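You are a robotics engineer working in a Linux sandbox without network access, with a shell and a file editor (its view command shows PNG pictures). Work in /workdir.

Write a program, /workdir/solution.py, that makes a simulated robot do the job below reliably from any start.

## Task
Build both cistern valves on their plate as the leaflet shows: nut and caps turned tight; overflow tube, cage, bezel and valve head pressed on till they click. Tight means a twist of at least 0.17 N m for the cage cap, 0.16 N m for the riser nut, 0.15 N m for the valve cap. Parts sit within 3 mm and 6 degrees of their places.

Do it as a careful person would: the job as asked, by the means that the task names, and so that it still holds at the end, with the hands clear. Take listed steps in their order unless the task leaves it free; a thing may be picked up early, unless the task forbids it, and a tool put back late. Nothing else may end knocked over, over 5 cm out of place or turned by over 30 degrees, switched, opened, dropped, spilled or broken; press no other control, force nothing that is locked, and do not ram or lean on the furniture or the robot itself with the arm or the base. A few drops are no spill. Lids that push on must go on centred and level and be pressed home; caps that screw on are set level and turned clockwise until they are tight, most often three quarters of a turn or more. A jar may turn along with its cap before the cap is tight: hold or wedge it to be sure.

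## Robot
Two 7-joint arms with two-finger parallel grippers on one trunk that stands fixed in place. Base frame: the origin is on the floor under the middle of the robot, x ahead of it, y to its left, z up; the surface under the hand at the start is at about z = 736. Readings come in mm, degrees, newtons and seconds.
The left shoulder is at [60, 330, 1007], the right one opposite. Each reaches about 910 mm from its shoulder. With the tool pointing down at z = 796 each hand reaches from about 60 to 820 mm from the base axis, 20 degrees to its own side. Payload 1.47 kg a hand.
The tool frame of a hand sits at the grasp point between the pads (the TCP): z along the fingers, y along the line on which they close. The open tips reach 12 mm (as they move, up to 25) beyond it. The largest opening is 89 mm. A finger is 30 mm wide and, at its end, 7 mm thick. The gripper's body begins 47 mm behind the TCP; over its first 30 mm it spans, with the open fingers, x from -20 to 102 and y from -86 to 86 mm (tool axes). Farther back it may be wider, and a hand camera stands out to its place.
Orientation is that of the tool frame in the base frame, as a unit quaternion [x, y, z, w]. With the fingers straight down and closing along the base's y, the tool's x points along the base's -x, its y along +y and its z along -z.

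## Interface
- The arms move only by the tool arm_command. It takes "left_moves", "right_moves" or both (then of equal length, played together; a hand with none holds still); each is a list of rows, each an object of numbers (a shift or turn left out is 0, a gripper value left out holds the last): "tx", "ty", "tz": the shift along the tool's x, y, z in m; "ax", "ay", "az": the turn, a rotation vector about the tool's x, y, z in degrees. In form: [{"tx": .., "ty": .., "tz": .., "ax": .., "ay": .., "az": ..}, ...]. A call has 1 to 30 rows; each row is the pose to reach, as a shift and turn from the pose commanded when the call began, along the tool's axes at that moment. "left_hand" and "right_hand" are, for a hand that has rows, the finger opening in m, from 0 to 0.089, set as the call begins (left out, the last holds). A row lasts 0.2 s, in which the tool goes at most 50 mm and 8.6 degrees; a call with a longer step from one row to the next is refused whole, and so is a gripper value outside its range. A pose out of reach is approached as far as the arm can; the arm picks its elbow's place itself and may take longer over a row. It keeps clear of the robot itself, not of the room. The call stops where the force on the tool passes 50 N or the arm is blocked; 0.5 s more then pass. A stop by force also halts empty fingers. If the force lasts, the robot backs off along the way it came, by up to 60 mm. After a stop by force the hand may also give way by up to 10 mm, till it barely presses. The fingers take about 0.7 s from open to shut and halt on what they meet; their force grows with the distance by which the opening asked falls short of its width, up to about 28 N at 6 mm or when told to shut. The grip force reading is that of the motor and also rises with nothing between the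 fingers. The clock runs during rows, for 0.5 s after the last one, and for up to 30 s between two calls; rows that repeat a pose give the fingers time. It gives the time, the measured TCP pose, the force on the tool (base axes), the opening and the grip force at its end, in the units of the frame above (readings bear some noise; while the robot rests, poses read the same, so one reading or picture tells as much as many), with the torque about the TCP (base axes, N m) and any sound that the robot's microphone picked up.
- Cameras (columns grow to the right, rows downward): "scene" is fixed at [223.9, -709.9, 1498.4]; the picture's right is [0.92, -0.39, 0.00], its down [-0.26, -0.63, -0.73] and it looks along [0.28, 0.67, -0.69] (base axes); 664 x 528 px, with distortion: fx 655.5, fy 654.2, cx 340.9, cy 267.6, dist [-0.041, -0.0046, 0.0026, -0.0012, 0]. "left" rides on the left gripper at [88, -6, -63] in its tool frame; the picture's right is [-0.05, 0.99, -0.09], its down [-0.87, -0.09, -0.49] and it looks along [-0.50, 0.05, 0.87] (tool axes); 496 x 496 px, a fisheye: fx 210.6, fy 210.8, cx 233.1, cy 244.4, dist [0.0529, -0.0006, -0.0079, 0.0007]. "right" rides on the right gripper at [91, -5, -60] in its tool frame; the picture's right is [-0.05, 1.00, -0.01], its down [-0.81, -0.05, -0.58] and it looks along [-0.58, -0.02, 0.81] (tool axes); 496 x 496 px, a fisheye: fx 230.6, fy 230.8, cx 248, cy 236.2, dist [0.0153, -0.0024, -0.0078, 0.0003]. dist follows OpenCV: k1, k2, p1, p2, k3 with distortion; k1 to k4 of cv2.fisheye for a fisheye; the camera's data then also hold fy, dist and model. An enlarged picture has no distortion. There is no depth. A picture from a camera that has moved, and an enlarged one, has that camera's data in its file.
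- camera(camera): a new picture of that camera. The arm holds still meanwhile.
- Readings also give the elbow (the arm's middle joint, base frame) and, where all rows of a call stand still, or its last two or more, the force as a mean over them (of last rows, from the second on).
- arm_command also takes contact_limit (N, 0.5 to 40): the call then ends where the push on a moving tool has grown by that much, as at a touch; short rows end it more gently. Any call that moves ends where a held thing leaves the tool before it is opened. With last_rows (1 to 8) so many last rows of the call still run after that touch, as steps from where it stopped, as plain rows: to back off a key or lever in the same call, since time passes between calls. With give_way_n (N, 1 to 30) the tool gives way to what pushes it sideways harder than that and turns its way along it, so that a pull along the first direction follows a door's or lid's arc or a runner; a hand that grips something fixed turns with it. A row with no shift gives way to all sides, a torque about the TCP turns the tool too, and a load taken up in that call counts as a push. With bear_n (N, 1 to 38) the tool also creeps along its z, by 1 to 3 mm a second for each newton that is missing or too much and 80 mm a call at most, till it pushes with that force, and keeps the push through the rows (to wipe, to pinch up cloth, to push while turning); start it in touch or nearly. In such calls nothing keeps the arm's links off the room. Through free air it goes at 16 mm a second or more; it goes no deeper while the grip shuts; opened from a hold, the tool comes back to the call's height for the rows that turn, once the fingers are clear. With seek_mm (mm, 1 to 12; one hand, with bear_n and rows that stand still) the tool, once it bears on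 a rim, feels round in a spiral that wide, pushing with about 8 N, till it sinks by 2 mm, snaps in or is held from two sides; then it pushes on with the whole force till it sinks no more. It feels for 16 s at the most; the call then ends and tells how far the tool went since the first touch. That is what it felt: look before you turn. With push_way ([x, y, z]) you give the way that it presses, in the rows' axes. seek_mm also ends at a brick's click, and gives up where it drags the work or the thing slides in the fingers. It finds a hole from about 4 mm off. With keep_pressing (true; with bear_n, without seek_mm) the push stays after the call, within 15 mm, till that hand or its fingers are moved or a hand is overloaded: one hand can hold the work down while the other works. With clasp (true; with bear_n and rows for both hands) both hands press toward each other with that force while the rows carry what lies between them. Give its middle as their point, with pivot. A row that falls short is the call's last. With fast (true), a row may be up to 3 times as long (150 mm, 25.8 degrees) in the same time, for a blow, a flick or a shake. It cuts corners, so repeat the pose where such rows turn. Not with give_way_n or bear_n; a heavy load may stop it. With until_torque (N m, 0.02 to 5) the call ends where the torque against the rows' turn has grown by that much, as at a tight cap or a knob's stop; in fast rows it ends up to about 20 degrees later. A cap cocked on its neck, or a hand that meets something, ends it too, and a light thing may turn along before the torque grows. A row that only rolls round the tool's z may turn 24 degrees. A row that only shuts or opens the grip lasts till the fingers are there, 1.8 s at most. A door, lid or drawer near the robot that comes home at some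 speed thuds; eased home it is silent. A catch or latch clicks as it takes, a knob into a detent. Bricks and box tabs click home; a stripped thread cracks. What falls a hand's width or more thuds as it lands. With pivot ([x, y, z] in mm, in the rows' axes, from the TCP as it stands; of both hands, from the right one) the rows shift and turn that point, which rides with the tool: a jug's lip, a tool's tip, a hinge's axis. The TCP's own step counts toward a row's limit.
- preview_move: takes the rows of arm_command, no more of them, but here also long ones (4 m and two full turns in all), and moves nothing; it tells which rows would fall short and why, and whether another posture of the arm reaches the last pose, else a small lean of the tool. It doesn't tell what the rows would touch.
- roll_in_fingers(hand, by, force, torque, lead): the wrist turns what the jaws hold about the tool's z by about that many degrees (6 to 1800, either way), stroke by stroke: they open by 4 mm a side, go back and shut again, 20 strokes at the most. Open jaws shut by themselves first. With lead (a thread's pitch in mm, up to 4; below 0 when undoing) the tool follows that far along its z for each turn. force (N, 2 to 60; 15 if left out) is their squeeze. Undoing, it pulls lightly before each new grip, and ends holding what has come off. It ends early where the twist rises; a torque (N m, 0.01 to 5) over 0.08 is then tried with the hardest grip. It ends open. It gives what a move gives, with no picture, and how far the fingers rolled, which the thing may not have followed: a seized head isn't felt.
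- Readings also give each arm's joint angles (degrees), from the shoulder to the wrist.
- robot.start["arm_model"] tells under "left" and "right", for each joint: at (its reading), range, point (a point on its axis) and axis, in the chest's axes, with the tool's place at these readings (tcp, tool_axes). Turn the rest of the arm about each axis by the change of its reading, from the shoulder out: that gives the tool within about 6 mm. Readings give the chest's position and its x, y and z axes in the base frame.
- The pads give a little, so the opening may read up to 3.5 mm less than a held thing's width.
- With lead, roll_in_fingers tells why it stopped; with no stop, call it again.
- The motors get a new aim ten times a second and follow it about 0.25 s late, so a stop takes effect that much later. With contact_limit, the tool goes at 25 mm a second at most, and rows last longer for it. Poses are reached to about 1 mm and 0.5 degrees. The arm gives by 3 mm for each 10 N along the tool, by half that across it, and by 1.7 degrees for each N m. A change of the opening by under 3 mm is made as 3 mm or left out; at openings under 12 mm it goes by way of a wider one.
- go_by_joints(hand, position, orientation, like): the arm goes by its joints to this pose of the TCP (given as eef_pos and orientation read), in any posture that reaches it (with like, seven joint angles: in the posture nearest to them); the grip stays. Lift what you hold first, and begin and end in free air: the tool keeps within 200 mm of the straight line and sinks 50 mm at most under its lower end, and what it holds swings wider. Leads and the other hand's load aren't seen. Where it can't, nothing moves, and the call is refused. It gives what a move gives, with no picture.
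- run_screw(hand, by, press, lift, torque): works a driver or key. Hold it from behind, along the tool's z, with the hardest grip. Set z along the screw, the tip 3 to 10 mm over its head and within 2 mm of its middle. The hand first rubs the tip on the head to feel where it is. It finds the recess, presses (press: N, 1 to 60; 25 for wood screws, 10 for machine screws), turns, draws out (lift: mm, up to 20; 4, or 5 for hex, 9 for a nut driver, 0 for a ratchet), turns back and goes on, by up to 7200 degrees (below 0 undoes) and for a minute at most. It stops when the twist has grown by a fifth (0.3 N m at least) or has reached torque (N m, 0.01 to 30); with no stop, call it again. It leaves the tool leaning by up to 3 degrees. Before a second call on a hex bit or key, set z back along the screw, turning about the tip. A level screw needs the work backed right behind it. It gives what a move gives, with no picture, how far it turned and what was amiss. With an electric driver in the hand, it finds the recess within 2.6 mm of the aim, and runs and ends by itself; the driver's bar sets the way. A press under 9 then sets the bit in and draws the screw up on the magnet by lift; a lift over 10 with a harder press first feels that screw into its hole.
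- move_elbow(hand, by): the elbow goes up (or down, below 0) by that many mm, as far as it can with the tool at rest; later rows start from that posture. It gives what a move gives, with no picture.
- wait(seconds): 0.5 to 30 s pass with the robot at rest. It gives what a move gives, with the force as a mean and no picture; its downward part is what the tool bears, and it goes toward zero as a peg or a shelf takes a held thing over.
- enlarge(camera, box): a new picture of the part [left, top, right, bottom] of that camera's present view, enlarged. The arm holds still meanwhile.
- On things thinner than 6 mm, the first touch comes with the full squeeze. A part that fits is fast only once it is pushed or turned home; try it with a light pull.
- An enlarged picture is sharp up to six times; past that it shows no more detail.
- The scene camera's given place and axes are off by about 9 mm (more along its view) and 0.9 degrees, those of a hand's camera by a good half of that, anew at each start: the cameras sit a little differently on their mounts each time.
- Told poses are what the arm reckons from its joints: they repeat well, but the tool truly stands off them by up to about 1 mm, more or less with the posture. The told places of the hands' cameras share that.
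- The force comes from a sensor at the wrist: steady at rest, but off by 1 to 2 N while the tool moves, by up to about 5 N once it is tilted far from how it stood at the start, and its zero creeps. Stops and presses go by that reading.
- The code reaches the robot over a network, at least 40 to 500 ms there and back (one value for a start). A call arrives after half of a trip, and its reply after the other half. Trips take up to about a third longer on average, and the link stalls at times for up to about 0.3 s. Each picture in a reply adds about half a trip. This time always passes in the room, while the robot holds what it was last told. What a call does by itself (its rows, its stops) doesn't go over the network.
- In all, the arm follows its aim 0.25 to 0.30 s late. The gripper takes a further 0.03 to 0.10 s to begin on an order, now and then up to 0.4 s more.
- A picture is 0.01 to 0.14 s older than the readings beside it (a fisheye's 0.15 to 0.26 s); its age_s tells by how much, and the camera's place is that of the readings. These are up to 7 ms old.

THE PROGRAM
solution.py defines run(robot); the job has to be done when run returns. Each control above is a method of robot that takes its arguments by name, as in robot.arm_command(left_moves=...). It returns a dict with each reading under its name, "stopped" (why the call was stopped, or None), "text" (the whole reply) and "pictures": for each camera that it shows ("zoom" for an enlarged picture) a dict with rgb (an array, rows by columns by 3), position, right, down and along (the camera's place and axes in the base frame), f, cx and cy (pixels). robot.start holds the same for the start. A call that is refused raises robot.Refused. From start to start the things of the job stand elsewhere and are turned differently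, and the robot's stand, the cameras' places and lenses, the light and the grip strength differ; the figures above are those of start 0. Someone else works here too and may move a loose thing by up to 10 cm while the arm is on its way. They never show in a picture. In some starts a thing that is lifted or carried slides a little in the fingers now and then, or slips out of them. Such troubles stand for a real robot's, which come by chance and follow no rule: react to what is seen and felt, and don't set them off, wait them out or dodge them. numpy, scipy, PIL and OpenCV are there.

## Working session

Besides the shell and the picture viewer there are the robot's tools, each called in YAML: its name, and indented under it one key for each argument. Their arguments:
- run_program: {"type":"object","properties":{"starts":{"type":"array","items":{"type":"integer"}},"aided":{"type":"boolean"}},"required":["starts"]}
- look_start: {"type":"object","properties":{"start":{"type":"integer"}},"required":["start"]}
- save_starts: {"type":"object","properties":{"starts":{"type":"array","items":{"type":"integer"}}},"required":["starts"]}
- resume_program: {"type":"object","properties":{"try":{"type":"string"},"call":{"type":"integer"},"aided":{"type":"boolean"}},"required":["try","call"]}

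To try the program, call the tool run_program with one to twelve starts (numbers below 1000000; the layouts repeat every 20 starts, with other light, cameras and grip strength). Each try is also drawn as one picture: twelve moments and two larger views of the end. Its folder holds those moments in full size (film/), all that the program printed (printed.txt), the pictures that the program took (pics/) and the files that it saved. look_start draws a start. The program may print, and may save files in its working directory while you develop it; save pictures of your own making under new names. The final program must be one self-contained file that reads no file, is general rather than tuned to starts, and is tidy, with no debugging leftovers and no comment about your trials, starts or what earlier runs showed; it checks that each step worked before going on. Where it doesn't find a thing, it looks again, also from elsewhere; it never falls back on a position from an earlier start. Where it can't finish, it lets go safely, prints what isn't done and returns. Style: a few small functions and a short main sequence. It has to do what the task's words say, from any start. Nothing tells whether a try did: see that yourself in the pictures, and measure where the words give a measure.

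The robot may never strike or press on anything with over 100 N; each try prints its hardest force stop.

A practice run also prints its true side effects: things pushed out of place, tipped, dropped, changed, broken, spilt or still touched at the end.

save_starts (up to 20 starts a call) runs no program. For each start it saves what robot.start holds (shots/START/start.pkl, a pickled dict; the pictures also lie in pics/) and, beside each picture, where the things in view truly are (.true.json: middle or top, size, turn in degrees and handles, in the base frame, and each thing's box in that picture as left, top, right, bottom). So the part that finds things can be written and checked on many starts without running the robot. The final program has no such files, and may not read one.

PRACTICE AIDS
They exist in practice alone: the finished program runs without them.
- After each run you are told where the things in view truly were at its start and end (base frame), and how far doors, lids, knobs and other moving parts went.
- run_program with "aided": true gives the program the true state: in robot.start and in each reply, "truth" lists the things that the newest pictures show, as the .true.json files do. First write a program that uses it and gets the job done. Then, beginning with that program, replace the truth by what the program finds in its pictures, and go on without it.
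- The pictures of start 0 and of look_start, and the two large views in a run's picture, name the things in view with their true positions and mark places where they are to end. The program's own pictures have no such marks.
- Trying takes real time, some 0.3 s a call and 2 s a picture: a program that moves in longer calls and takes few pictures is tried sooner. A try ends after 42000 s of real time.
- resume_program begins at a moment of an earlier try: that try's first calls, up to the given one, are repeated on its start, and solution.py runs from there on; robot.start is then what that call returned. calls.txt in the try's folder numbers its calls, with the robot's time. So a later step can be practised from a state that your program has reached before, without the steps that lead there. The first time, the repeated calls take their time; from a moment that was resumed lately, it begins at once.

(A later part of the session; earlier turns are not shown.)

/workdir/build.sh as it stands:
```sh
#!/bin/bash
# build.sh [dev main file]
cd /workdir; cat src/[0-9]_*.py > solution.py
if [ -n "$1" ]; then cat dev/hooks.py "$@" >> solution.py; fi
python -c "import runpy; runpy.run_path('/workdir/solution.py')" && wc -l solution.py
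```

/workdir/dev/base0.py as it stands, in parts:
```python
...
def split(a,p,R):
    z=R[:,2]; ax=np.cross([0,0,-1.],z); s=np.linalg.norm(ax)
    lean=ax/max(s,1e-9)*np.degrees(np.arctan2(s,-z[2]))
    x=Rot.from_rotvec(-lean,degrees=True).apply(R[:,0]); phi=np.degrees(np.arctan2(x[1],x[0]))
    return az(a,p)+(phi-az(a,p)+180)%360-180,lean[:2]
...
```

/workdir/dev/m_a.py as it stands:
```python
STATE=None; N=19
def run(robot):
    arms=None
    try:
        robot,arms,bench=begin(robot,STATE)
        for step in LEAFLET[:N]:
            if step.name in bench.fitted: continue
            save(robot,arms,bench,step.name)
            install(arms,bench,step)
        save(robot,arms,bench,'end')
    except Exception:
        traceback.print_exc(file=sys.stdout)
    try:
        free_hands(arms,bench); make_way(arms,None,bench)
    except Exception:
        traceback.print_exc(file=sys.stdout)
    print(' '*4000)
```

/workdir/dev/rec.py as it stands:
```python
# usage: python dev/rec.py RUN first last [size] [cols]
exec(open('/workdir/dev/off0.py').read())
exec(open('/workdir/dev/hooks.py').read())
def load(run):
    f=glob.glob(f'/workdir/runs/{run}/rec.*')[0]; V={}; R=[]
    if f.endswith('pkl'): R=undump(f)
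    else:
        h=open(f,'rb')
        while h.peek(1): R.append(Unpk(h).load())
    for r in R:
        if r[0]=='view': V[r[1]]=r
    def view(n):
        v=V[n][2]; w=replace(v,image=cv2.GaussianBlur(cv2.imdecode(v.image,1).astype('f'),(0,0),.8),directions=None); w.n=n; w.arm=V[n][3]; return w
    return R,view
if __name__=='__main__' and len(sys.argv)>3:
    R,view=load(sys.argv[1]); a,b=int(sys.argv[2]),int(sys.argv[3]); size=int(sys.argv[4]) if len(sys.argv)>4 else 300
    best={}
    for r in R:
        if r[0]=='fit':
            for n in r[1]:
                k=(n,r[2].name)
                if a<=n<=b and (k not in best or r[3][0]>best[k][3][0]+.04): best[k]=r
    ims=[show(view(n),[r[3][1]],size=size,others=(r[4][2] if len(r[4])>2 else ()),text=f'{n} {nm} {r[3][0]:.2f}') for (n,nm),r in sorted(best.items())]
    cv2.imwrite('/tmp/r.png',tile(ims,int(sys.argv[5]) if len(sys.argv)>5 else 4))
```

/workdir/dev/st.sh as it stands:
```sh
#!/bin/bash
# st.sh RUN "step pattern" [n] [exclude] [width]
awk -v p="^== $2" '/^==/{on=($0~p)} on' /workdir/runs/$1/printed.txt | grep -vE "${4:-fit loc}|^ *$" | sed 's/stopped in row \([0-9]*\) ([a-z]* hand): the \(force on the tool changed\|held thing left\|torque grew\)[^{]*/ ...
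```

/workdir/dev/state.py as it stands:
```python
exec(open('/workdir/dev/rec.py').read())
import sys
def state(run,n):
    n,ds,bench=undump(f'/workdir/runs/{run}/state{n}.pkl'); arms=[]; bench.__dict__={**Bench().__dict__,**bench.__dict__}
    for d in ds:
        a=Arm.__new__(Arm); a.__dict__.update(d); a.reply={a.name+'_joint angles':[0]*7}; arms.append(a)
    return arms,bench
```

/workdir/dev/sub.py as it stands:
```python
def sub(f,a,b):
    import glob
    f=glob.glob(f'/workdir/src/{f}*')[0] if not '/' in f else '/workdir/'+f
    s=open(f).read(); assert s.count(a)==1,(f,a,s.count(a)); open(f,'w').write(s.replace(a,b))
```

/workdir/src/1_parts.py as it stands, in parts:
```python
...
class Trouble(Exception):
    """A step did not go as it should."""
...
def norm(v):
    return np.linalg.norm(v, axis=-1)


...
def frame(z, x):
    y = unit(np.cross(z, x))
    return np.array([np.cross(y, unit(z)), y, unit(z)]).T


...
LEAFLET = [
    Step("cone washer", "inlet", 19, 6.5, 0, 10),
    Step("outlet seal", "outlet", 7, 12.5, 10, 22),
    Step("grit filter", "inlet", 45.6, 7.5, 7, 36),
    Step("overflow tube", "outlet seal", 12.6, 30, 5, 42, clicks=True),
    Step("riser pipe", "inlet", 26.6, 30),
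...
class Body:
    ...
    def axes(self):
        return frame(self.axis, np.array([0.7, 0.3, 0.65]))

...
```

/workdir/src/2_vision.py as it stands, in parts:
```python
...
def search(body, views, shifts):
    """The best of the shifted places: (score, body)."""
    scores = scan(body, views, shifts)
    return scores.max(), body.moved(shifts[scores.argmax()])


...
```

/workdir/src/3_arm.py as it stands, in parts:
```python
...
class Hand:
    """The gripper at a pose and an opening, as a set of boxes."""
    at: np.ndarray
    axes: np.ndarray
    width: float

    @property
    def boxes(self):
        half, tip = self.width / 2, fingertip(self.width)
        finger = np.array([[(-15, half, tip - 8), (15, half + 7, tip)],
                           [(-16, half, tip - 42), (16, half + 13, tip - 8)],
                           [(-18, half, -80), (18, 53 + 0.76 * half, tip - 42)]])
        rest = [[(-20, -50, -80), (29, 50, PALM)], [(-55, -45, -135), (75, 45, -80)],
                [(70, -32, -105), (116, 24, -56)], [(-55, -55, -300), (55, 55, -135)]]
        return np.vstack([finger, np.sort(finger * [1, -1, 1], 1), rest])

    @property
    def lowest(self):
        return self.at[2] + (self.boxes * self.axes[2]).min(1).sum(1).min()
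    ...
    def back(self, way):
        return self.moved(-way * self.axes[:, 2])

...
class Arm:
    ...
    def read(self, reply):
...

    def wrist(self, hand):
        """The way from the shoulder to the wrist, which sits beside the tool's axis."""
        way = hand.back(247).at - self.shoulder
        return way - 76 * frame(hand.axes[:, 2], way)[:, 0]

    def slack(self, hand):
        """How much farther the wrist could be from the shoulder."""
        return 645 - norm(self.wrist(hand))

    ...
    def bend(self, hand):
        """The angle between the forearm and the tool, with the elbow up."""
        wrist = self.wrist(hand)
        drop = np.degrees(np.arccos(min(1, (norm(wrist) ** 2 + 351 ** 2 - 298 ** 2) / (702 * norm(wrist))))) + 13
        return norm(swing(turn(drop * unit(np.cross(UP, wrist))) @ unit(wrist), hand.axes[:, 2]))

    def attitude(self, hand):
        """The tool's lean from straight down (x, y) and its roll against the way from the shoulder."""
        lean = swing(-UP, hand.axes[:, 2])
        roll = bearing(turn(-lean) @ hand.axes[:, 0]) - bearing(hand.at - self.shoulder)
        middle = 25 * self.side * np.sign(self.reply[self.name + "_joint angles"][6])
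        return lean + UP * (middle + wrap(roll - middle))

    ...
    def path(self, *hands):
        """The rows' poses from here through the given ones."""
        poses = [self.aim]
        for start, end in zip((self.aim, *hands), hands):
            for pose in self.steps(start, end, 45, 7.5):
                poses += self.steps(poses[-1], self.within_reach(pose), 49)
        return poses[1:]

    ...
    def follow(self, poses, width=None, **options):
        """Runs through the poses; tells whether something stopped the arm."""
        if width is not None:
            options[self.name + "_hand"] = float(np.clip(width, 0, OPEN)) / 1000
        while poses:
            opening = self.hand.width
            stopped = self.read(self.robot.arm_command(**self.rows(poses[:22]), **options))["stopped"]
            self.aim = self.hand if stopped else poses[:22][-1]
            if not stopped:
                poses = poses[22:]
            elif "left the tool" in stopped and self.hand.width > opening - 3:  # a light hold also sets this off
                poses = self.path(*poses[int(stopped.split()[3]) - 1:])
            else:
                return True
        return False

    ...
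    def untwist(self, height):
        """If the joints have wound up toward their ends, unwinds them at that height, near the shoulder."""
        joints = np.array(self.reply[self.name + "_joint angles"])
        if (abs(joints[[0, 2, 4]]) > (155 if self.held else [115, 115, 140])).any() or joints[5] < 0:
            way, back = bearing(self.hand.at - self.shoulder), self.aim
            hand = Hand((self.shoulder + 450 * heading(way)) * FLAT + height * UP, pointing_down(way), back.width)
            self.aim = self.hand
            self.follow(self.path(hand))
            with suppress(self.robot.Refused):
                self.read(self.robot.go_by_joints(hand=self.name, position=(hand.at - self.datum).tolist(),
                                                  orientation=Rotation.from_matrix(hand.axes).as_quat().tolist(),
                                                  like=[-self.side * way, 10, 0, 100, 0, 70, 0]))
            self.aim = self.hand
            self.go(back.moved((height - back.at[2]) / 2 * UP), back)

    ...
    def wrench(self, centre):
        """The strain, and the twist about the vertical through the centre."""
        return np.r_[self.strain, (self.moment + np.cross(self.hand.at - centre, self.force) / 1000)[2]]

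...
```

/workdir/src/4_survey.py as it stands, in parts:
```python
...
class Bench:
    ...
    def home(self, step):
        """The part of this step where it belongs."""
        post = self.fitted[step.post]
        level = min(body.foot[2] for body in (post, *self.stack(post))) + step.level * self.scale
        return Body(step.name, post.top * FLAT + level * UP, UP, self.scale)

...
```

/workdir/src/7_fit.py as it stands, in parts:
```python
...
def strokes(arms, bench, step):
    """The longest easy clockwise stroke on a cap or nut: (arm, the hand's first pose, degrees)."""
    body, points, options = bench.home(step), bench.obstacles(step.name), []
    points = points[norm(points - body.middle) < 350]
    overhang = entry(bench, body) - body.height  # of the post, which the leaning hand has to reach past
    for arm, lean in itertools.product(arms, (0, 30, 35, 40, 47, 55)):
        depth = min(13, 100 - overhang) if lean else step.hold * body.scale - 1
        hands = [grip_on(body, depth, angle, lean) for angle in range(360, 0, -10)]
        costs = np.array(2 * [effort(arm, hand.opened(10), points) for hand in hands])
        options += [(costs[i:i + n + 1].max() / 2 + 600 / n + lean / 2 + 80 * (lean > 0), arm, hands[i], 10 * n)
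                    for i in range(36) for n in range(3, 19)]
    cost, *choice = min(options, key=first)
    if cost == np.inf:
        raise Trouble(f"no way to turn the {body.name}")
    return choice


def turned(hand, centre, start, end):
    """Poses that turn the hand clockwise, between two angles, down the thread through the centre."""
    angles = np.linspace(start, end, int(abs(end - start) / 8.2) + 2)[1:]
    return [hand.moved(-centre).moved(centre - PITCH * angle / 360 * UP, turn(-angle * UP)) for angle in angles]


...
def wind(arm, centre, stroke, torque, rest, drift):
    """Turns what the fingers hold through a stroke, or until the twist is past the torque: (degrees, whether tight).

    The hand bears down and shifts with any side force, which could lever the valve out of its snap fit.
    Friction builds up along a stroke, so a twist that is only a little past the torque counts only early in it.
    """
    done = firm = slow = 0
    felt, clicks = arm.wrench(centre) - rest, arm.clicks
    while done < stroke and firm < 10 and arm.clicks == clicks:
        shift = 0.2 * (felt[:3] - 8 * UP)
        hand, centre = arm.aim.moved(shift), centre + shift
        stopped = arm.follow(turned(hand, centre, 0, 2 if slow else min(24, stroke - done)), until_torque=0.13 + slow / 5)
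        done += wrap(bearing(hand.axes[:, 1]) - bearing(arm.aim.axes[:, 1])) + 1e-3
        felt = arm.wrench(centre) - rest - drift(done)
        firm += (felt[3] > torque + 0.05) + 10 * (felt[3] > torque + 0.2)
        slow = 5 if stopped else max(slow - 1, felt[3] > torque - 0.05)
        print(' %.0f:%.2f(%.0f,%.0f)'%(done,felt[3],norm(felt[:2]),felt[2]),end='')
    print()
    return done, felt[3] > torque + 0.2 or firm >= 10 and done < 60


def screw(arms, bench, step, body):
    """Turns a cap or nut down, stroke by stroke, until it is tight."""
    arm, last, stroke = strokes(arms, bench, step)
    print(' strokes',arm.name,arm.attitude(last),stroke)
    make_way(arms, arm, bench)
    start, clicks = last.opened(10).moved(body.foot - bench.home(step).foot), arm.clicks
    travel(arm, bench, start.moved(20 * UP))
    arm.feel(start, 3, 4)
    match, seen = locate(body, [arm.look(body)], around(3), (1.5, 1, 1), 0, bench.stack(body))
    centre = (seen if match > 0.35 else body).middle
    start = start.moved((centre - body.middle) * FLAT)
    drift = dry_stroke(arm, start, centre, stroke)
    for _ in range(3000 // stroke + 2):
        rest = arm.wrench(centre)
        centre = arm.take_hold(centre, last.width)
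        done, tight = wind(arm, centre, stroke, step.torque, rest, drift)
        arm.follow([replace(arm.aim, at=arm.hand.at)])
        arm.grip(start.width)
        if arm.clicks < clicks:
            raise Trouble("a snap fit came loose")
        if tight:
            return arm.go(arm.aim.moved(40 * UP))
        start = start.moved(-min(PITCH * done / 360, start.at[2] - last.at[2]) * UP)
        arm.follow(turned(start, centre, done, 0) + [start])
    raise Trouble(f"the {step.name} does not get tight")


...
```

```bash
cd /workdir && ls dev; cat > /tmp/s.py <<'E'
import sys; sys.argv=['x']
exec(open('/workdir/dev/state.py').read())
import glob,os,re
for run in ['077_start55','077_start51','077_start49','077_start54','077_start47','077_start57','077_start44']:
    txt=open(f'/workdir/runs/{run}/printed.txt').read()
    n=int(re.search(r'== riser nut at call (\d+)',txt).group(1))
    arms,bench=state(run,n); step=[s for s in LEAFLET if s.name=='riser nut'][0]
    bench.loose.pop('riser nut')
    arm,hand,stroke=strokes(arms,bench,step); c=bench.home(step).middle
    print(run,c,arm.name,arm.attitude(hand),stroke, re.findall(r'strokes.*',txt)[0])
    hs=[hand]+turned(hand,c,0,stroke)
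    print(' slack',np.array([arm.slack(h) for h in hs]).round(0)); print(' bend',np.array([arm.bend(h) for h in hs]).round(0))
E
python /tmp/s.py
```

```text
base0.py
cal0.py
cal1.pkl
core0.py
det0.py
det1.py
fitprof.py
gr.py
hooks.py
insp.py
log.sh
m_a.py
m_b.py
m_ready.py
m_rub.py
m_x.py
m_y.py
nut.py
off0.py
oldcal.pkl
oldcal.py
prof.py
prof0.py
rec.py
reg.py
st.sh
stat.py
state.py
stitch0.py
sub.py
sum.py
surv.py
tr.py
tw.py
two.py
view.py
w.sh
wash.py
077_start55 [612.07  25.2  773.12] right [36.   30.21 98.75] 170 strokes right [36.   30.21 98.75] 170
 slack [  7.  35.  63.  91. 118. 143. 166. 185. 201. 212. 220. 224. 225. 224. 220. 213. 201. 186. 166. 144. 119.  92.]
 bend [89. 77. 69. 60. 53. 46. 40. 35. 32. 30. 29. 29. 29. 29. 29. 30. 32. 35. 40. 46. 53. 60.]
077_start51 [ 623.53 -153.85  772.63] right [ 30.64  25.71 114.  ] 180 strokes right [ 30.64  25.71 113.95] 180
 slack [ 38.  61.  85. 110. 135. 159. 183. 206. 226. 243. 257. 267. 274. 278. 279. 276. 271. 263. 251. 235. 217. 195. 172.]
 bend [86. 78. 71. 64. 58. 51. 45. 39. 34. 30. 27. 25. 24. 24. 24. 24. 24. 26. 28. 32. 36. 42. 48.]
077_start49 [493.99 -12.54 771.97] right [ 20.    34.64 115.3 ] 180 strokes right [ 20.    34.64 115.35] 180
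 slack [ 86. 108. 132. 156. 181. 206. 230. 253. 274. 292. 306. 317. 325. 329. 330. 328. 324. 316. 304. 289. 270. 249. 226.]
 bend [79. 73. 67. 61. 55. 50. 44. 39. 35. 32. 30. 29. 29. 30. 30. 30. 29. 29. 30. 32. 36. 40. 45.]
077_start54 [ 508.87 -163.33  772.06] right [ 25.71  30.64 121.21] 180 strokes right [ 25.71  30.64 121.25] 180
 slack [128. 148. 171. 194. 219. 243. 268. 292. 315. 336. 353. 367. 377. 383. 386. 386. 384. 379. 370. 357. 340. 320. 298.]
 bend [76. 72. 67. 62. 56. 51. 47. 42. 38. 35. 33. 33. 34. 35. 37. 37. 36. 34. 33. 33. 35. 37. 41.]
077_start47 [ 496.38 -156.38  773.53] right [ 30.64  25.71 110.05] 180 strokes right [ 30.64  25.71 110.03] 180
 slack [165. 188. 212. 237. 262. 287. 310. 332. 352. 369. 381. 390. 395. 397. 396. 392. 386. 375. 360. 342. 321. 298. 274.]
 bend [69. 65. 60. 55. 50. 45. 41. 37. 34. 33. 33. 34. 36. 37. 36. 35. 33. 33. 33. 36. 39. 43. 47.]
077_start57 [521.81 -21.87 774.44] right [ 20.    34.64 117.68] 180 strokes right [ 20.    34.64 117.74] 180
 slack [ 63.  85. 108. 132. 157. 182. 207. 230. 251. 270. 286. 298. 307. 312. 314. 313. 309. 302. 292. 278. 260. 239. 217.]
 bend [84. 77. 71. 65. 59. 53. 47. 41. 36. 32. 29. 27. 27. 27. 27. 27. 27. 27. 28. 31. 34. 39. 44.]
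077_start44 [488.79 -23.92 771.29] right [ 20.    34.64 115.99] 180 strokes right [ 20.    34.64 115.95] 180
 slack [ 95. 117. 140. 164. 189. 214. 238. 261. 282. 301. 316. 327. 335. 339. 340. 339. 335. 327. 316. 300. 282. 261. 238.]
 bend [78. 72. 67. 61. 55. 50. 44. 40. 35. 32. 30. 30. 30. 31. 32. 31. 30. 30. 30. 32. 35. 40. 44.]
```

```bash
cd /workdir && cat > /tmp/s.py <<'E'
import sys; sys.argv=['x']
exec(open('/workdir/dev/state.py').read())
import glob,os,re
def ps(arm,hand):
    way=hand.back(247).at-arm.shoulder
    return 645-norm(way+76*frame(hand.axes[:,2],way)[:,0])
seen=set()
for run in sorted([os.path.basename(p) for p in glob.glob('/workdir/runs/0[67]*')])[::-1]:
    lay=int(run.split('start')[1].split('_')[0])%20
    txt=open(f'/workdir/runs/{run}/printed.txt').read()
    m=re.search(r'== riser nut at call (\d+)',txt)
    if lay in seen or not m: continue
    seen.add(lay)
    arms,bench=state(run,int(m.group(1))); step=[s for s in LEAFLET if s.name=='riser nut'][0]
    bench.loose.pop('riser nut',None)
    arm,hand,stroke=strokes(arms,bench,step); c=bench.home(step).middle
    hs=[hand]+turned(hand,c,0,stroke)
    print(run,c[:2].round(),arm.name,arm.attitude(hand).round(),stroke,'slack',np.array([arm.slack(h) for h in hs[::3]]).round(0),'pess',np.array([ps(arm,h) for h in hs[::3]]).round(0))
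E
python /tmp/s.py
```

```text
077_start57 [522. -22.] right [ 20.  35. 118.] 180 slack [ 63. 132. 207. 270. 307. 313. 292. 239.] pess [-77. -17.  55. 130. 189. 203. 162.  91.]
077_start55 [612.  25.] right [36. 30. 99.] 170 slack [  7.  91. 166. 212. 225. 213. 166.  92.] pess [-140.  -61.   25.  101.  135.  101.   26.  -60.]
077_start54 [ 509. -163.] right [ 26.  31. 121.] 180 slack [128. 194. 268. 336. 377. 386. 370. 320.] pess [-11.  46. 116. 192. 258. 281. 243. 173.]
077_start52 [481. -40.] right [ 20.  35. 117.] 180 slack [107. 176. 251. 314. 349. 355. 333. 279.] pess [-33.  27.  99. 174. 234. 247. 202. 130.]
077_start51 [ 624. -154.] right [ 31.  26. 114.] 180 slack [ 38. 110. 183. 243. 274. 276. 251. 195.] pess [-104.  -41.   33.  107.  160.  165.  118.   47.]
077_start50 [ 458. -185.] right [ 26.  31. 122.] 180 slack [179. 244. 318. 386. 429. 437. 422. 372.] pess [ 41.  96. 166. 242. 309. 336. 296. 224.]
077_start49 [494. -13.] right [ 20.  35. 115.] 180 slack [ 86. 156. 230. 292. 325. 328. 304. 249.] pess [-56.   6.  79. 154. 210. 219. 172. 100.]
077_start48 [543.  10.] right [ 26.  31. 106.] 180 slack [ 60. 133. 205. 257. 278. 272. 236. 173.] pess [-86. -18.  57. 127. 167. 154.  97.  22.]
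077_start47 [ 496. -156.] right [ 31.  26. 110.] 180 slack [165. 237. 310. 369. 395. 392. 360. 298.] pess [ 23.  86. 160. 234. 284. 279. 222. 147.]
077_start45 [ 508. -138.] right [ 20.  35. 128.] 180 slack [103. 165. 239. 310. 361. 379. 370. 330.] pess [-32.  20.  87. 162. 232. 271. 251. 187.]
077_start44 [489. -24.] right [ 20.  35. 116.] 180 slack [ 95. 164. 238. 301. 335. 339. 316. 261.] pess [-47.  14.  87. 162. 220. 230. 184. 112.]
076_start53 [565.  42.] right [ 26.  31. 105.] 170 slack [ 28. 101. 171. 221. 242. 236. 201. 140.] pess [-118.  -51.   24.   93.  132.  119.   63.  -11.]
072_start59 [490.  13.] right [ 20.  35. 113.] 170 slack [ 80. 151. 224. 283. 313. 315. 290. 235.] pess [-63.  -0.  73. 147. 200. 205. 158.  86.]
072_start56 [ 557. -165.] right [ 31.  26. 113.] 180 slack [105. 176. 250. 311. 341. 343. 315. 257.] pess [-36.  26. 100. 174. 227. 230. 180. 107.]
072_start46 [549.   6.] right [ 26.  31. 107.] 180 slack [ 55. 129. 200. 253. 276. 270. 235. 173.] pess [-90. -23.  52. 122. 164. 153.  96.  22.]
072_start43 [471.  -1.] right [  7.  39. 133.] 180 slack [ 56. 116. 189. 261. 316. 340. 336. 302.] pess [-77. -28.  37. 112. 184. 230. 221. 164.]
072_start42 [500.  87.] left [ 38.  14. 140.] 150 slack [ 64. 116. 182. 254. 317. 356. 364.] pess [-66. -24.  33. 102. 175. 236. 256.]
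072_start41 [ 504. -105.] right [ 26.  31. 115.] 180 slack [125. 195. 269. 331. 364. 366. 341. 285.] pess [-16.  45. 118. 193. 250. 257. 209. 135.]
072_start40 [500. -12.] right [ 14.  38. 126.] 180 slack [ 55. 120. 194. 263. 310. 325. 313. 270.] pess [-82. -27.  42. 118. 185. 217. 192. 127.]
```

```bash
cd /workdir && cat > /tmp/e.py <<'E'
exec(open('/workdir/dev/sub.py').read())
sub('3_','''            self.aim = self.hand if stopped else poses[:22][-1]
            if not stopped:
                poses = poses[22:]
''','''            self.aim = self.hand if stopped or self.fell_short else poses[:22][-1]
            if not stopped:
                poses = self.path(*poses[22:]) if self.fell_short else poses[22:]
''')
sub('3_','''    def wrist(self, hand):''','''    @property
    def fell_short(self):
        return "out of reach" in self.reply["text"]

    def wrist(self, hand):''')
sub('3_','''            self.follow(self.path(hand))
            with suppress''','''            if self.follow(self.path(hand)) or self.hand.at[2] < height - 80:
                raise Trouble(f"the {self.name} arm did not get into free air")
            with suppress''')
sub('7_','''        options += [(costs[i:i + n + 1].max() / 2 + 600 / n + lean / 2 + 80 * (lean > 0), arm, hands[i], 10 * n)
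                    for i in range(36) for n in range(3, 19)]
''','''        slacks = 2 * [arm.slack(hand) for hand in hands]  # the wrist may flip over in a leaning stroke, which costs reach
        options += [(costs[i:i + n + 1].max() / 2 + 600 / n + lean / 2 + 80 * (lean > 0), arm, hands[i], 10 * n)
                    for i in range(36) for n in range(3, 19) if not lean or slacks[i] > 50 and slacks[i + n] > 175]
''')
sub('7_','''firm < 10 and arm.clicks == clicks:''','''firm < 10 and arm.clicks == clicks and not arm.fell_short:''')
sub('7_','''        rest = arm.wrench(centre)
        centre = arm.take_hold''','''        if norm(arm.aim.at - start.at) > 2:
            raise Trouble(f"the {arm.name} hand did not get to the {step.name}")
        rest = arm.wrench(centre)
        centre = arm.take_hold''')
E
python /tmp/e.py; ./build.sh dev/m_a.py; python /tmp/s.py | cut -c1-140; dev/st.sh 077_start25 "valve head" 60 "" 260
```

```text
1767 solution.py
077_start57 [522. -22.] right [ 20.  35. 118.] 180 slack [ 63. 132. 207. 270. 307. 313. 292. 239.] pess [-77. -17.  55. 130. 189. 203. 162. 
077_start55 [612.  25.] right [44. 16. 79.] 120 slack [ 77. 153. 206. 224. 218. 180.] pess [-75.   9.  88. 133. 114.  46.]
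077_start54 [ 509. -163.] right [ 26.  31. 121.] 180 slack [128. 194. 268. 336. 377. 386. 370. 320.] pess [-11.  46. 116. 192. 258. 281. 243
077_start52 [481. -40.] right [ 20.  35. 117.] 180 slack [107. 176. 251. 314. 349. 355. 333. 279.] pess [-33.  27.  99. 174. 234. 247. 202. 
077_start51 [ 624. -154.] right [ 35.  20. 104.] 160 slack [ 66. 139. 207. 257. 278. 272. 238.] pess [-80. -13.  61. 128. 168. 156. 100.]
077_start50 [ 458. -185.] right [ 26.  31. 122.] 180 slack [179. 244. 318. 386. 429. 437. 422. 372.] pess [ 41.  96. 166. 242. 309. 336. 296
077_start49 [494. -13.] right [ 20.  35. 115.] 180 slack [ 86. 156. 230. 292. 325. 328. 304. 249.] pess [-56.   6.  79. 154. 210. 219. 172. 
077_start48 [543.  10.] right [ 26.  31. 106.] 170 slack [ 60. 133. 203. 255. 278. 273. 239. 178.] pess [-86. -19.  55. 125. 166. 156. 101. 
077_start47 [ 496. -156.] right [ 31.  26. 110.] 180 slack [165. 237. 310. 369. 395. 392. 360. 298.] pess [ 23.  86. 160. 234. 284. 279. 222
077_start45 [ 508. -138.] right [ 20.  35. 128.] 180 slack [103. 165. 239. 310. 361. 379. 370. 330.] pess [-32.  20.  87. 162. 232. 271. 251
077_start44 [489. -24.] right [ 20.  35. 116.] 180 slack [ 95. 164. 238. 301. 335. 339. 316. 261.] pess [-47.  14.  87. 162. 220. 230. 184. 
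076_start53 [565.  42.] right [31. 26. 95.] 140 slack [ 58. 129. 191. 230. 243. 231. 192.] pess [-92. -23.  49. 108. 134. 110.  51.]
072_start59 [490.  13.] right [ 20.  35. 113.] 170 slack [ 80. 151. 224. 283. 313. 315. 290. 235.] pess [-63.  -0.  73. 147. 200. 205. 158. 
072_start56 [ 557. -165.] right [ 31.  26. 113.] 180 slack [105. 176. 250. 311. 341. 343. 315. 257.] pess [-36.  26. 100. 174. 227. 230. 180
072_start46 [549.   6.] right [ 26.  31. 107.] 170 slack [ 55. 128. 199. 252. 275. 271. 238. 178.] pess [-90. -24.  51. 121. 163. 155. 101. 
072_start43 [471.  -1.] right [  7.  39. 133.] 180 slack [ 56. 116. 189. 261. 316. 340. 336. 302.] pess [-77. -28.  37. 112. 184. 230. 221. 
072_start42 [500.  87.] left [ 38.  14. 140.] 150 slack [ 64. 116. 182. 254. 317. 356. 364.] pess [-66. -24.  33. 102. 175. 236. 256.]
072_start41 [ 504. -105.] right [ 26.  31. 115.] 180 slack [125. 195. 269. 331. 364. 366. 341. 285.] pess [-16.  45. 118. 193. 250. 257. 209
072_start40 [500. -12.] right [ 14.  38. 126.] 180 slack [ 55. 120. 194. 263. 310. 325. 313. 270.] pess [-82. -27.  42. 118. 185. 217. 192. 
== valve head at call 1191 1870s
 grip right [487.62 -334.75 777.18] [-0. -0. -49.36] w 39.2 22
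 measure valve head right 0.74 col 0.6 [0.86 -0.59 -0.06]
 #1200 1891s arm_ r {'contact_limit': 3} 11 [484.3 -335.1 764.1] F [0.8 -1.5 0.4] M [0.23 0.09 0.0] w 60.8 0.0 row9 force on the tool changed 
 press #1202 [2. 754.05] 60.0:5(-2,0) 60.1:0(0,0) drift [0.1 0.]
 TOUCH valve head right 0.04 table 0.38
 #1204 1897s arm_ r {'right_hand': 0.0} 1 [484.1 -335.1 780.4] F [0.2 -1.5 -0.4] M [0.23 0.02 -0.01] w 39.2 28.0 
 close valve head 39.2 -0.0
 LOAD valve head right 0.68 [0.12 -0.14 0.33]
 held [0.02 0.13 36.55] [0.23 -0.01] []
 #1207 1903s arm_ r {} 19 [446.5 -227.0 894.0] F [0.4 -1.4 0.0] M [0.22 0.07 -0.01] w 0.0 19.3 row14 held thing left 
At the valve head: the right arm was stopped on its way.
 LOAD valve head right 0.14 [-0.17 -0.09 3.6]
 held [0.02 0.13 36.55] [0.23 -0.01] []
stock 7 level 739.1 scale 1.078 diaphragm [371. -519. 747.]; valve cap [373. -389. 749.]; centre button [736. 260. 753.]; cage cap [620. -453. 752.]; button bezel [344. 240. 754.]; ring button [495. 261. 751.]; valve head [543. -278. 755.]
 grip right [561.72 -288.55 770.5] [18.5 32.04 -34.72] w 34.2 22
 measure valve head right 0.81 col 1.3 [-0.05 0.09 0.07]
 #1233 1955s arm_ r {'right_hand': 0.0} 1 [558.9 -288.6 774.7] F [0.5 -1.2 0.1] M [0.15 0.04 -0.09] w 38.0 27.9 
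 close valve head 34.2 3.8
 #1234 1956s arm_ r {'right_hand': 0.042} 1 [558.9 -288.7 774.7] F [0.5 -1.4 0.3] M [0.15 0.03 -0.09] w 41.5 0.1 
At the valve head: the fingers missed the valve head.
stock 7 level 739.1 scale 1.078 diaphragm [371. -519. 747.]; valve cap [373. -389. 749.]; centre button [736. 260. 753.]; cage cap [620. -453. 752.]; button bezel [344. 240. 754.]; ring button [495. 261. 751.]; valve head [543. -278. 755.]
 grip right [561.47 -288.39 770.49] [18.5 32.04 -34.74] w 34.2 22
 #1253 untwist right [17.4 -4.9 -2.6 96.8 -0.2 88.0 0.1] None
 measure valve head right 0.80 col 1.3 [0.18 0.31 -0.09]
 #1262 2018s arm_ r {'right_hand': 0.0} 1 [559.0 -289.0 774.1] F [0.7 -1.1 0.3] M [0.11 0.06 -0.06] w 38.0 28.2 
 close valve head 34.2 3.8
 #1263 2019s arm_ r {'right_hand': 0.042} 1 [559.0 -289.0 774.1] F [0.5 -1.0 0.3] M [0.11 0.03 -0.07] w 41.5 0.0 
At the valve head: the fingers missed the valve head.
 fit [1266] 0.85 riser pipe [510.81 -137.66 779.1] ax[-0.21 0.] s1.078
 after 0.11 col 2.3 [-0.17 0.25 -0.11] right valve head hid 0.85
stock 7 level 739.1 scale 1.078 diaphragm [371. -519. 747.]; valve cap [373. -389. 749.]; centre button [736. 260. 753.]; cage cap [620. -453. 752.]; button bezel [344. 240. 754.]; ring button [495. 261. 751.]; valve head [543. -278. 755.]
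 grip right [561.35 -288.69 770.63] [18.5 32.04 -34.71] w 34.2 22
 measure valve head right 0.83 col 1.2 [0.25 0.26 -0.28]
 #1291 2079s arm_ r {'right_hand': 0.0} 1 [558.8 -289.2 774.7] F [0.3 -1.1 0.4] M [0.12 0.01 -0.07] w 38.0 27.5 
 close valve head 34.2 3.8
 #1292 2080s arm_ r {'right_hand': 0.042} 1 [558.9 -289.2 774.7] F [0.6 -0.9 0.0] M [0.11 0.07 -0.05] w 41.5 0.0 
At the valve head: the fingers missed the valve head.
 fit [1295] 0.85 riser pipe [511.01 -137.76 779.08] ax[-0.21 0.] s1.078
 after 0.11 col 2.4 [-0.01 0.18 -0.12] right valve head hid 0.85
stock 7 level 739.1 scale 1.078 diaphragm [371. -519. 747.]; valve cap [373. -389. 749.]; centre button [736. 260. 753.]; cage cap [620. -453. 752.]; button bezel [344. 240. 754.]; ring button [495. 261. 751.]; valve head [543. -278. 755.]
 grip right [561.52 -288.97 769.94] [18.5 32.04 -34.68] w 34.2 22
 measure valve head right 0.81 col 1.2 [0.13 0.08 0.84]
 #1324 2143s arm_ r {'right_hand': 0.0} 1 [558.6 -289.1 775.0] F [0.5 -1.2 0.6] M [0.11 0.02 -0.07] w 38.0 27.8 
 close valve head 34.2 3.8
 #1325 2145s arm_ r {'right_hand': 0.042} 1 [558.6 -289.1 775.1] F [0.5 -0.9 1.0] M [0.05 -0.01 -0.06] w 41.5 0.1 
At the valve head: the fingers missed the valve head.
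 fit [1328] 0.84 riser pipe [510.86 -137.92 779.23] ax[-0.21 0.] s1.078
 after 0.11 col 2.4 [-0.09 0.1 -0.08] right valve head hid 0.84
stock 7 level 739.1 scale 1.078 diaphragm [371. -519. 747.]; valve cap [373. -389. 749.]; centre button [736. 260. 753.]; cage cap [620. -453. 752.]; button bezel [344. 240. 754.]; ring button [495. 261. 751.]; valve head [543. -278. 755.]
 grip right [561.45 -288.86 770.38] [18.5 32.04 -34.69] w 34.2 22
 measure valve head right 0.82 col 1.3 [0.14 0.33 0.24]
 #1353 2202s arm_ r {'right_hand': 0.0} 1 [559.1 -289.3 774.8] F [0.6 -1.3 0.6] M [0.12 0.02 -0.08] w 37.5 28.0 
 close valve head 34.2 3.3
 #1354 2204s arm_ r {'right_hand': 0.0415} 1 [559.1 -289.3 774.8] F [0.4 -1.2 0.6] M [0.11 0.0 -0.08] w 41.2 0.0 
At the valve head: the fingers missed the valve head.
 fit [1357] 0.85 riser pipe [510.85 -137.76 778.86] ax[-0.21 0.] s1.078
 after 0.11 col 2.4 [0.19 0.17 0.12] right valve head hid 0.85
stock 7 level 739.1 scale 1.078 diaphragm [371. -519. 747.]; valve cap [373. -389. 749.]; centre button [736. 260. 753.]; cage cap [620. -453. 752.]; button bezel [344. 240. 754.]; ring button [495. 261. 751.]; valve head [543. -278. 755.]
 grip right [561.5 -288.77 770.43] [18.5 32.04 -34.7] w 34.2 22
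```

```bash
cd /workdir && cat src/1_parts.py; python dev/rec.py 077_start25 1226 1232 400 3
```

```text
"""Builds the fill valve and the flush valve on their plate, in the leaflet's order.

Every part is a body of revolution. It is found, and later measured in the hand, by fitting its
outline to the edges in the hand cameras' pictures. Units: mm, degrees, newtons, base frame.
"""
import itertools
from contextlib import suppress
from dataclasses import dataclass, replace

import cv2
import numpy as np
from scipy import ndimage
from scipy.interpolate import make_interp_spline
from scipy.spatial import ConvexHull, cKDTree
from scipy.spatial.transform import Rotation

UP = np.array([0, 0, 1.0])
FLAT = np.array([1, 1, 0.0])


class Trouble(Exception):
    """A step did not go as it should."""


# ---------------------------------------------------------------- geometry

def norm(v):
    return np.linalg.norm(v, axis=-1)


def unit(v):
    return v / np.maximum(norm(v), 1e-9)[..., None]


def turn(vector):
    return Rotation.from_rotvec(vector, degrees=True).as_matrix()


def turn_vector(matrix):
    return Rotation.from_matrix(matrix).as_rotvec(degrees=True)


def swing(a, b):
    """The shortest turn from direction a to direction b, as a vector."""
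    axis = np.cross(a, b)
    return unit(axis) * np.degrees(np.arctan2(norm(axis), a @ b))


def heading(angle):
    return np.array([np.cos(np.radians(angle)), np.sin(np.radians(angle)), 0])


def bearing(v):
    return np.degrees(np.arctan2(v[1], v[0]))


def wrap(angle, period=360):
    return (angle + period / 2) % period - period / 2


def frame(z, x):
    y = unit(np.cross(z, x))
    return np.array([np.cross(y, unit(z)), y, unit(z)]).T


def grid(xs, ys, zs):
    return np.stack(np.meshgrid(xs, ys, zs, indexing="ij"), -1).reshape(-1, 3)


# ---------------------------------------------------------------- the parts

class Shape:
    """A body of revolution, from closed sections of (radius, height[, chamfer]) corners.

    Apart from its outline, it may have places that it rests on when lying, and ones to keep clear of.
    """

    def __init__(self, *sections, rests_on=(), keep_clear=()):
        loops = []
        for section in sections:
            points = np.array([corner[:2] for corner in section], float)
            loop = []
            for a, b, c, corner in zip(np.roll(points, 1, 0), points, np.roll(points, -1, 0), section):
                loop += [b + corner[2] * unit(end - b) for end in (a, c)] if corner[2:] else [b]
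            loops.append(np.array(loop))
        self.corner = np.vstack(loops)
        self.side = np.vstack([np.roll(loop, -1, 0) - loop for loop in loops])
        self.normal = unit(self.side)[:, ::-1] * [1, -1]
        self.last_normal = unit(np.vstack([loop - np.roll(loop, 1, 0) for loop in loops]))[:, ::-1] * [1, -1]
        self.radius, self.height = self.corner.max(0)
        self.hull = ConvexHull([*self.corner, *rests_on])
        self.skin = np.array([r * heading(angle) + z * UP
                              for r, z in (*self.along_sides(np.ceil(norm(self.side) / 6))[1], *keep_clear)
                              for angle in np.linspace(0, 360, int(r) + 2)[1:]])
        self.symmetric = cKDTree(self.corner).query(abs(self.corner - [0, self.height]))[0].max() < 1.8

    def along_sides(self, counts):
        counts = counts.astype(int)
        side = np.repeat(np.arange(len(counts)), counts)
        share = np.concatenate([(np.arange(n) + 0.5) / max(n, 1) for n in counts])
        return side, self.corner[side] + share[:, None] * self.side[side]

    def radius_between(self, low, high):
        ends = np.sort([self.corner[:, 1], self.corner[:, 1] + self.side[:, 1]], 0)
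        return self.corner[(ends[1] > low) & (ends[0] < high), 0].max()

    def hides(self, points, eye):
        """Which lines of sight from the points to the eye pass through the shape."""
        ray, start = unit(eye - points)[:, None], points[:, None]
        (r0, z0), (dr, dz) = self.corner.T, self.side.T
        dz = np.where(abs(dz) < 0.01, 0.01, dz)
        r, dr = r0 + dr / dz * (start[..., 2] - z0), dr / dz * ray[..., 2]
        a = (ray * ray) @ FLAT - dr * dr + 1e-12
        b = (ray * start) @ FLAT - r * dr
        square = b * b - a * ((start * start) @ FLAT - r * r)
        way = (np.sqrt(abs(square)) * np.array([1, -1])[:, None, None] - b) / a
        share = (start[..., 2] + way * ray[..., 2] - z0) / dz
        return ((square > 0) & (way > 0.3) & (share > 0) & (share < 1)).any((0, 2))

    def outline(self, distance, height, count):
        """Points and tangents of the edges seen from (distance, 0, height), and which are contours."""
        angle = np.arange(count) * 2 * np.pi / count
        cos, sin = np.cos(angle), np.sin(angle)
        r, z = self.corner.T[..., None]
        one, other = [n[:, :1] * (distance * cos - r) + n[:, 1:] * (height - z) > 0
                      for n in (self.normal, self.last_normal)]
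        i, j = np.nonzero((one | other) & (r > 0))
        edges = [np.c_[r[i, 0] * cos[j], r[i, 0] * sin[j], z[i, 0], -sin[j], cos[j], 0 * j, (one ^ other)[i, j]]]
        i, at = self.along_sides(np.where(self.normal[:, 0] > 0.3, norm(self.side) * count / 120, 0))
        (r, z), (dr, dz) = at.T, unit(self.side[i]).T
        cos = (r + dr / dz * (height - z)) / max(distance, 1e-6)
        for sin in np.sqrt(abs(1 - cos * cos)) * [[1], [-1]]:
            edges.append(np.c_[r * cos, r * sin, z, dr * cos, dr * sin, dz, r > 0][abs(cos) < 1])
        edges = np.vstack(edges)
        edges = edges[~self.hides(edges[:, :3], np.array([distance, 0, height]))]
        return edges[:, :3], edges[:, 3:6], edges[:, 6] > 0


def ring(inner, outer, height, chamfer=0.8):
    return Shape([(inner, 0, chamfer), (outer, 0, chamfer), (outer, height), (inner, height)])


SHAPES = {
    "seat": Shape([(30, 6), (30, 0), (35.7, 0), (35.7, 8), (32.55, 8), (32.55, 16.15, 1.3), (28.5, 16.15, 1.8),
                   (28.5, 6.15), (19.18, 6.15)]),
    "outlet": Shape([(0, 6), (19.18, 6.15), (0, 6.15)]),
    "inlet": Shape([(0, 0), (15.2, 0), (15.2, 18.1), (8.7, 18.1), (8.7, 56.6), (6.5, 56.6), (6.5, 18), (0, 18)]),
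    "cone washer": Shape([(9.25, 0, 0.6), (14.4, 0), (14.4, 5.5), (13.15, 7.55), (9.25, 7.55)]),
    "outlet seal": Shape([(11.1, 0), (27.75, 0, 1.2), (27.75, 3.7), (14.25, 3.7), (14.25, 17.1), (11.1, 17.1, 0.85)]),
    "grit filter": Shape([(0, 0), (5.55, 0, 0.9), (5.55, 11.4), (8.05, 11.4, 0.5), (8.05, 20.8), (6.5, 20.8),
                          (0, 20.8)]),
    "overflow tube": Shape([(7, 0), (10.55, 0, 0.7), (10.55, 11.8), (13.5, 11.8), (13.5, 23), (18.3, 23, 0.4),
                            (18.3, 26.5), (13.5, 26.5), (13.5, 103.9, 1), (11.5, 103.9), (11.5, 14), (7, 14)]),
    "riser pipe": Shape([(9.15, 0, 0.85), (14.8, 0), (14.8, 3.15), (12.3, 3.15), (12.3, 90, 0.75), (9.15, 90)]),
    "half flush float": ring(14, 21.15, 25),
    "riser nut": Shape([(15.75, 0, 0.8), (19.55, 0), (19.55, 22.7, 0.9), (12.8, 22.7), (12.8, 19.6), (15.75, 19.6)]),
    "float spacer": ring(14, 17.3, 17.1),
    "float stop": ring(13.05, 16.5, 13.3),
    "full flush float": ring(14, 21.15, 17.1),
    "fill float": ring(13, 25.95, 40, 1.45),
    "valve cage": Shape([(32.6, 0, 0.6), (35.6, 0), (35.6, 10.5), (32.6, 10.5)],
                        [(22.45, 37.1), (25, 37.1), (25, 98.5), (20.85, 107.5), (20.85, 117.3), (18.3, 117.3),
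                         (18.3, 102.5), (22.45, 98)], rests_on=[(45.5, 5)], keep_clear=[(53, 0), (53, 10)]),
    "valve head": Shape([(12.7, 0, 0.85), (15.85, 0), (15.85, 12.6), (18.2, 14.6), (18.2, 28.7, 0.6),
                         (15.2, 28.7, 0.5), (15.2, 18.6), (0, 18.6), (0, 13.2), (12.7, 13.2)]),
    "cage cap": Shape([(21.5, 0, 0.9), (24.95, 0), (24.95, 14.5), (13.5, 14.5), (13.5, 23.95, 0.8), (7.95, 23.95),
                       (7.95, 11.1), (21.5, 11.1)]),
    "diaphragm": Shape([(0, 0), (14.45, 0, 1.2), (14.45, 4), (6.15, 4), (6.15, 15.2), (0, 15.2)]),
    "button bezel": Shape([(14.7, 0), (17.35, 0), (17.35, 9.3), (23.2, 11.5), (23.2, 27.2), (23.75, 27.2),
                           (23.75, 28.7), (20.5, 28.7), (20.5, 13.2), (0, 13.2), (0, 9.5), (14.7, 9.5)]),
    "valve cap": Shape([(18.75, 0, 0.8), (21.95, 0), (21.95, 17.1, 1.2), (0, 17.1), (0, 14.5), (18.75, 14.5)]),
    "ring button": ring(11.15, 19.2, 22.8),
    "centre button": Shape([(0, 0), (10.55, 0, 0.8), (10.55, 26.3, 1.3), (0, 26.3)]),
}
TINTS = {  # log red/green and log blue/green against the plate; the other parts are white, grey or black
    "outlet seal": (0.9, -0.15), "grit filter": (-0.27, -0.33), "half flush float": (-0.17, 0.33),
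    "float spacer": (0.3, -1.15), "float stop": (0.6, -0.6), "full flush float": (-0.34, -0.5),
    "fill float": (-0.43, -0.07), "diaphragm": (0.9, -0.2), "valve cap": (-0.44, 0.48), "ring button": (0.17, -0.16),
}
RUBBER = {"cone washer": (3.3, 4.9), "outlet seal": (3, 12)}  # by how much the fingers may squeeze them
PITCH = 2  # of the threads


@dataclass(frozen=True)
class Step:
    """One part's turn in the leaflet."""
    name: str
    post: str  # what it is centred on
    level: float  # its lower face above the plate, once home
    hold: float  # how far below its top the fingertips reach
    rest: float = 0  # how far above home it stops by itself
    push: float = 4  # N that it may take to go home
    clicks: bool = False
    torque: float = 0  # N m, if it screws on
    neck: float = 0  # how far up inside it the bore narrows to its post


LEAFLET = [
    Step("cone washer", "inlet", 19, 6.5, 0, 10),
    Step("outlet seal", "outlet", 7, 12.5, 10, 22),
    Step("grit filter", "inlet", 45.6, 7.5, 7, 36),
    Step("overflow tube", "outlet seal", 12.6, 30, 5, 42, clicks=True),
    Step("riser pipe", "inlet", 26.6, 30),
    Step("half flush float", "overflow tube", 41, 9),
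    Step("riser nut", "riser pipe", 10.6, 7, 13, torque=0.16, neck=19.6),
    Step("float spacer", "overflow tube", 66.2, 13),
    Step("float stop", "riser pipe", 33.7, 6),
    Step("full flush float", "overflow tube", 83.3, 13),
    Step("fill float", "riser pipe", 47.4, 25),
    Step("valve cage", "seat", 8.6, 45, 2, 42, clicks=True),
    Step("valve head", "riser pipe", 102.4, 16, 10.5, 42, clicks=True),
    Step("cage cap", "valve cage", 115.4, 15, 4, torque=0.17),
    Step("diaphragm", "valve head", 121.6, 5.5),
    Step("button bezel", "cage cap", 130.5, 16, 2.5, 42, clicks=True),
    Step("valve cap", "valve head", 123.4, 6.5, 4, torque=0.15),
    Step("ring button", "button bezel", 143.8, 6),
    Step("centre button", "ring button", 143.8, 6),
]


@dataclass(frozen=True)
class Body:
    """A part at a place: the middle of its lower face, the way to its top, and the kit's size."""
    name: str
    foot: np.ndarray
    axis: np.ndarray
    scale: float
    squash: tuple = (0, 0, 0)  # which way, and by what share, the fingers flatten it

    @property
    def shape(self):
        return SHAPES[self.name]

    @property
    def height(self):
        return self.shape.height * self.scale

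    @property
    def radius(self):
        return self.shape.radius * self.scale

    @property
    def middle(self):
        return self.foot + self.axis * self.height / 2

    @property
    def top(self):
        return self.foot + self.axis * self.height

    @property
    def lowest(self):
        return self.foot[2] + self.scale * (self.shape.hull.points @ [-norm(self.axis[:2]), self.axis[2]]).min()

    @property
    def upright(self):
        return self.axis[2] > 0.9

    @property
    def rights_itself(self):
        """Whether it would fall back on its lower face if let go on the table."""
        return self.axis[2] > np.cos(np.radians(48 * self.radius / self.height))

    @property
    def standing(self):
        return abs(self.axis[2]) > 0.9

    @property
    def reversed(self):
        return self.spun(180 * (heading(0) if self.standing else UP))

    @property
    def axes(self):
        return frame(self.axis, np.array([0.7, 0.3, 0.65]))

    @property
    def skin(self):
        return self.foot + self.scale * self.shape.skin @ self.axes.T

    def moved(self, shift, rotation=np.eye(3)):
        return replace(self, foot=rotation @ self.foot + shift, axis=rotation @ self.axis, squash=rotation @ self.squash)

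    def spun(self, vector):
        return self.moved(-self.middle).moved(self.middle, turn(vector))

    def lowered_to(self, level):
        return self.moved((level - self.lowest) * UP)

    def hides(self, points, eye):
        own = self.axes / self.scale
        return self.shape.hides((points - self.foot) @ own, (eye - self.foot) @ own)

    def outline(self, eye, count):
        axes = frame(self.axis, eye - self.foot + 1e-6)
        distance, _, height = (eye - self.foot) @ axes / self.scale
        points, tangents, contour = self.shape.outline(distance, height, count)
        axes = axes - np.outer(self.squash, unit(np.array(self.squash)) @ axes)
        return self.foot + self.scale * points @ axes.T, tangents @ axes.T, contour


@dataclass(frozen=True)
class Stencil:
    """Hides all that the body doesn't."""
    body: Body

    def hides(self, points, eye):
        return ~self.body.hides(points, eye)


def lying(name, scale, angles):
    """The part at rest on its side, with its middle over the origin and its top toward each of the angles."""
    shape = SHAPES[name]
    hull, weight = shape.hull, [0, shape.skin[:, 2].mean()]
    for (across, along, offset), ends in zip(hull.equations, hull.points[hull.simplices]):
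        if across > 0.5 and np.prod((ends - weight) @ [-along, across]) < 0:
            for axis in (across * heading(angle) - along * UP for angle in angles):
                yield Body(name, -scale * (offset * UP + axis * FLAT * shape.height / 2), axis, scale)
```

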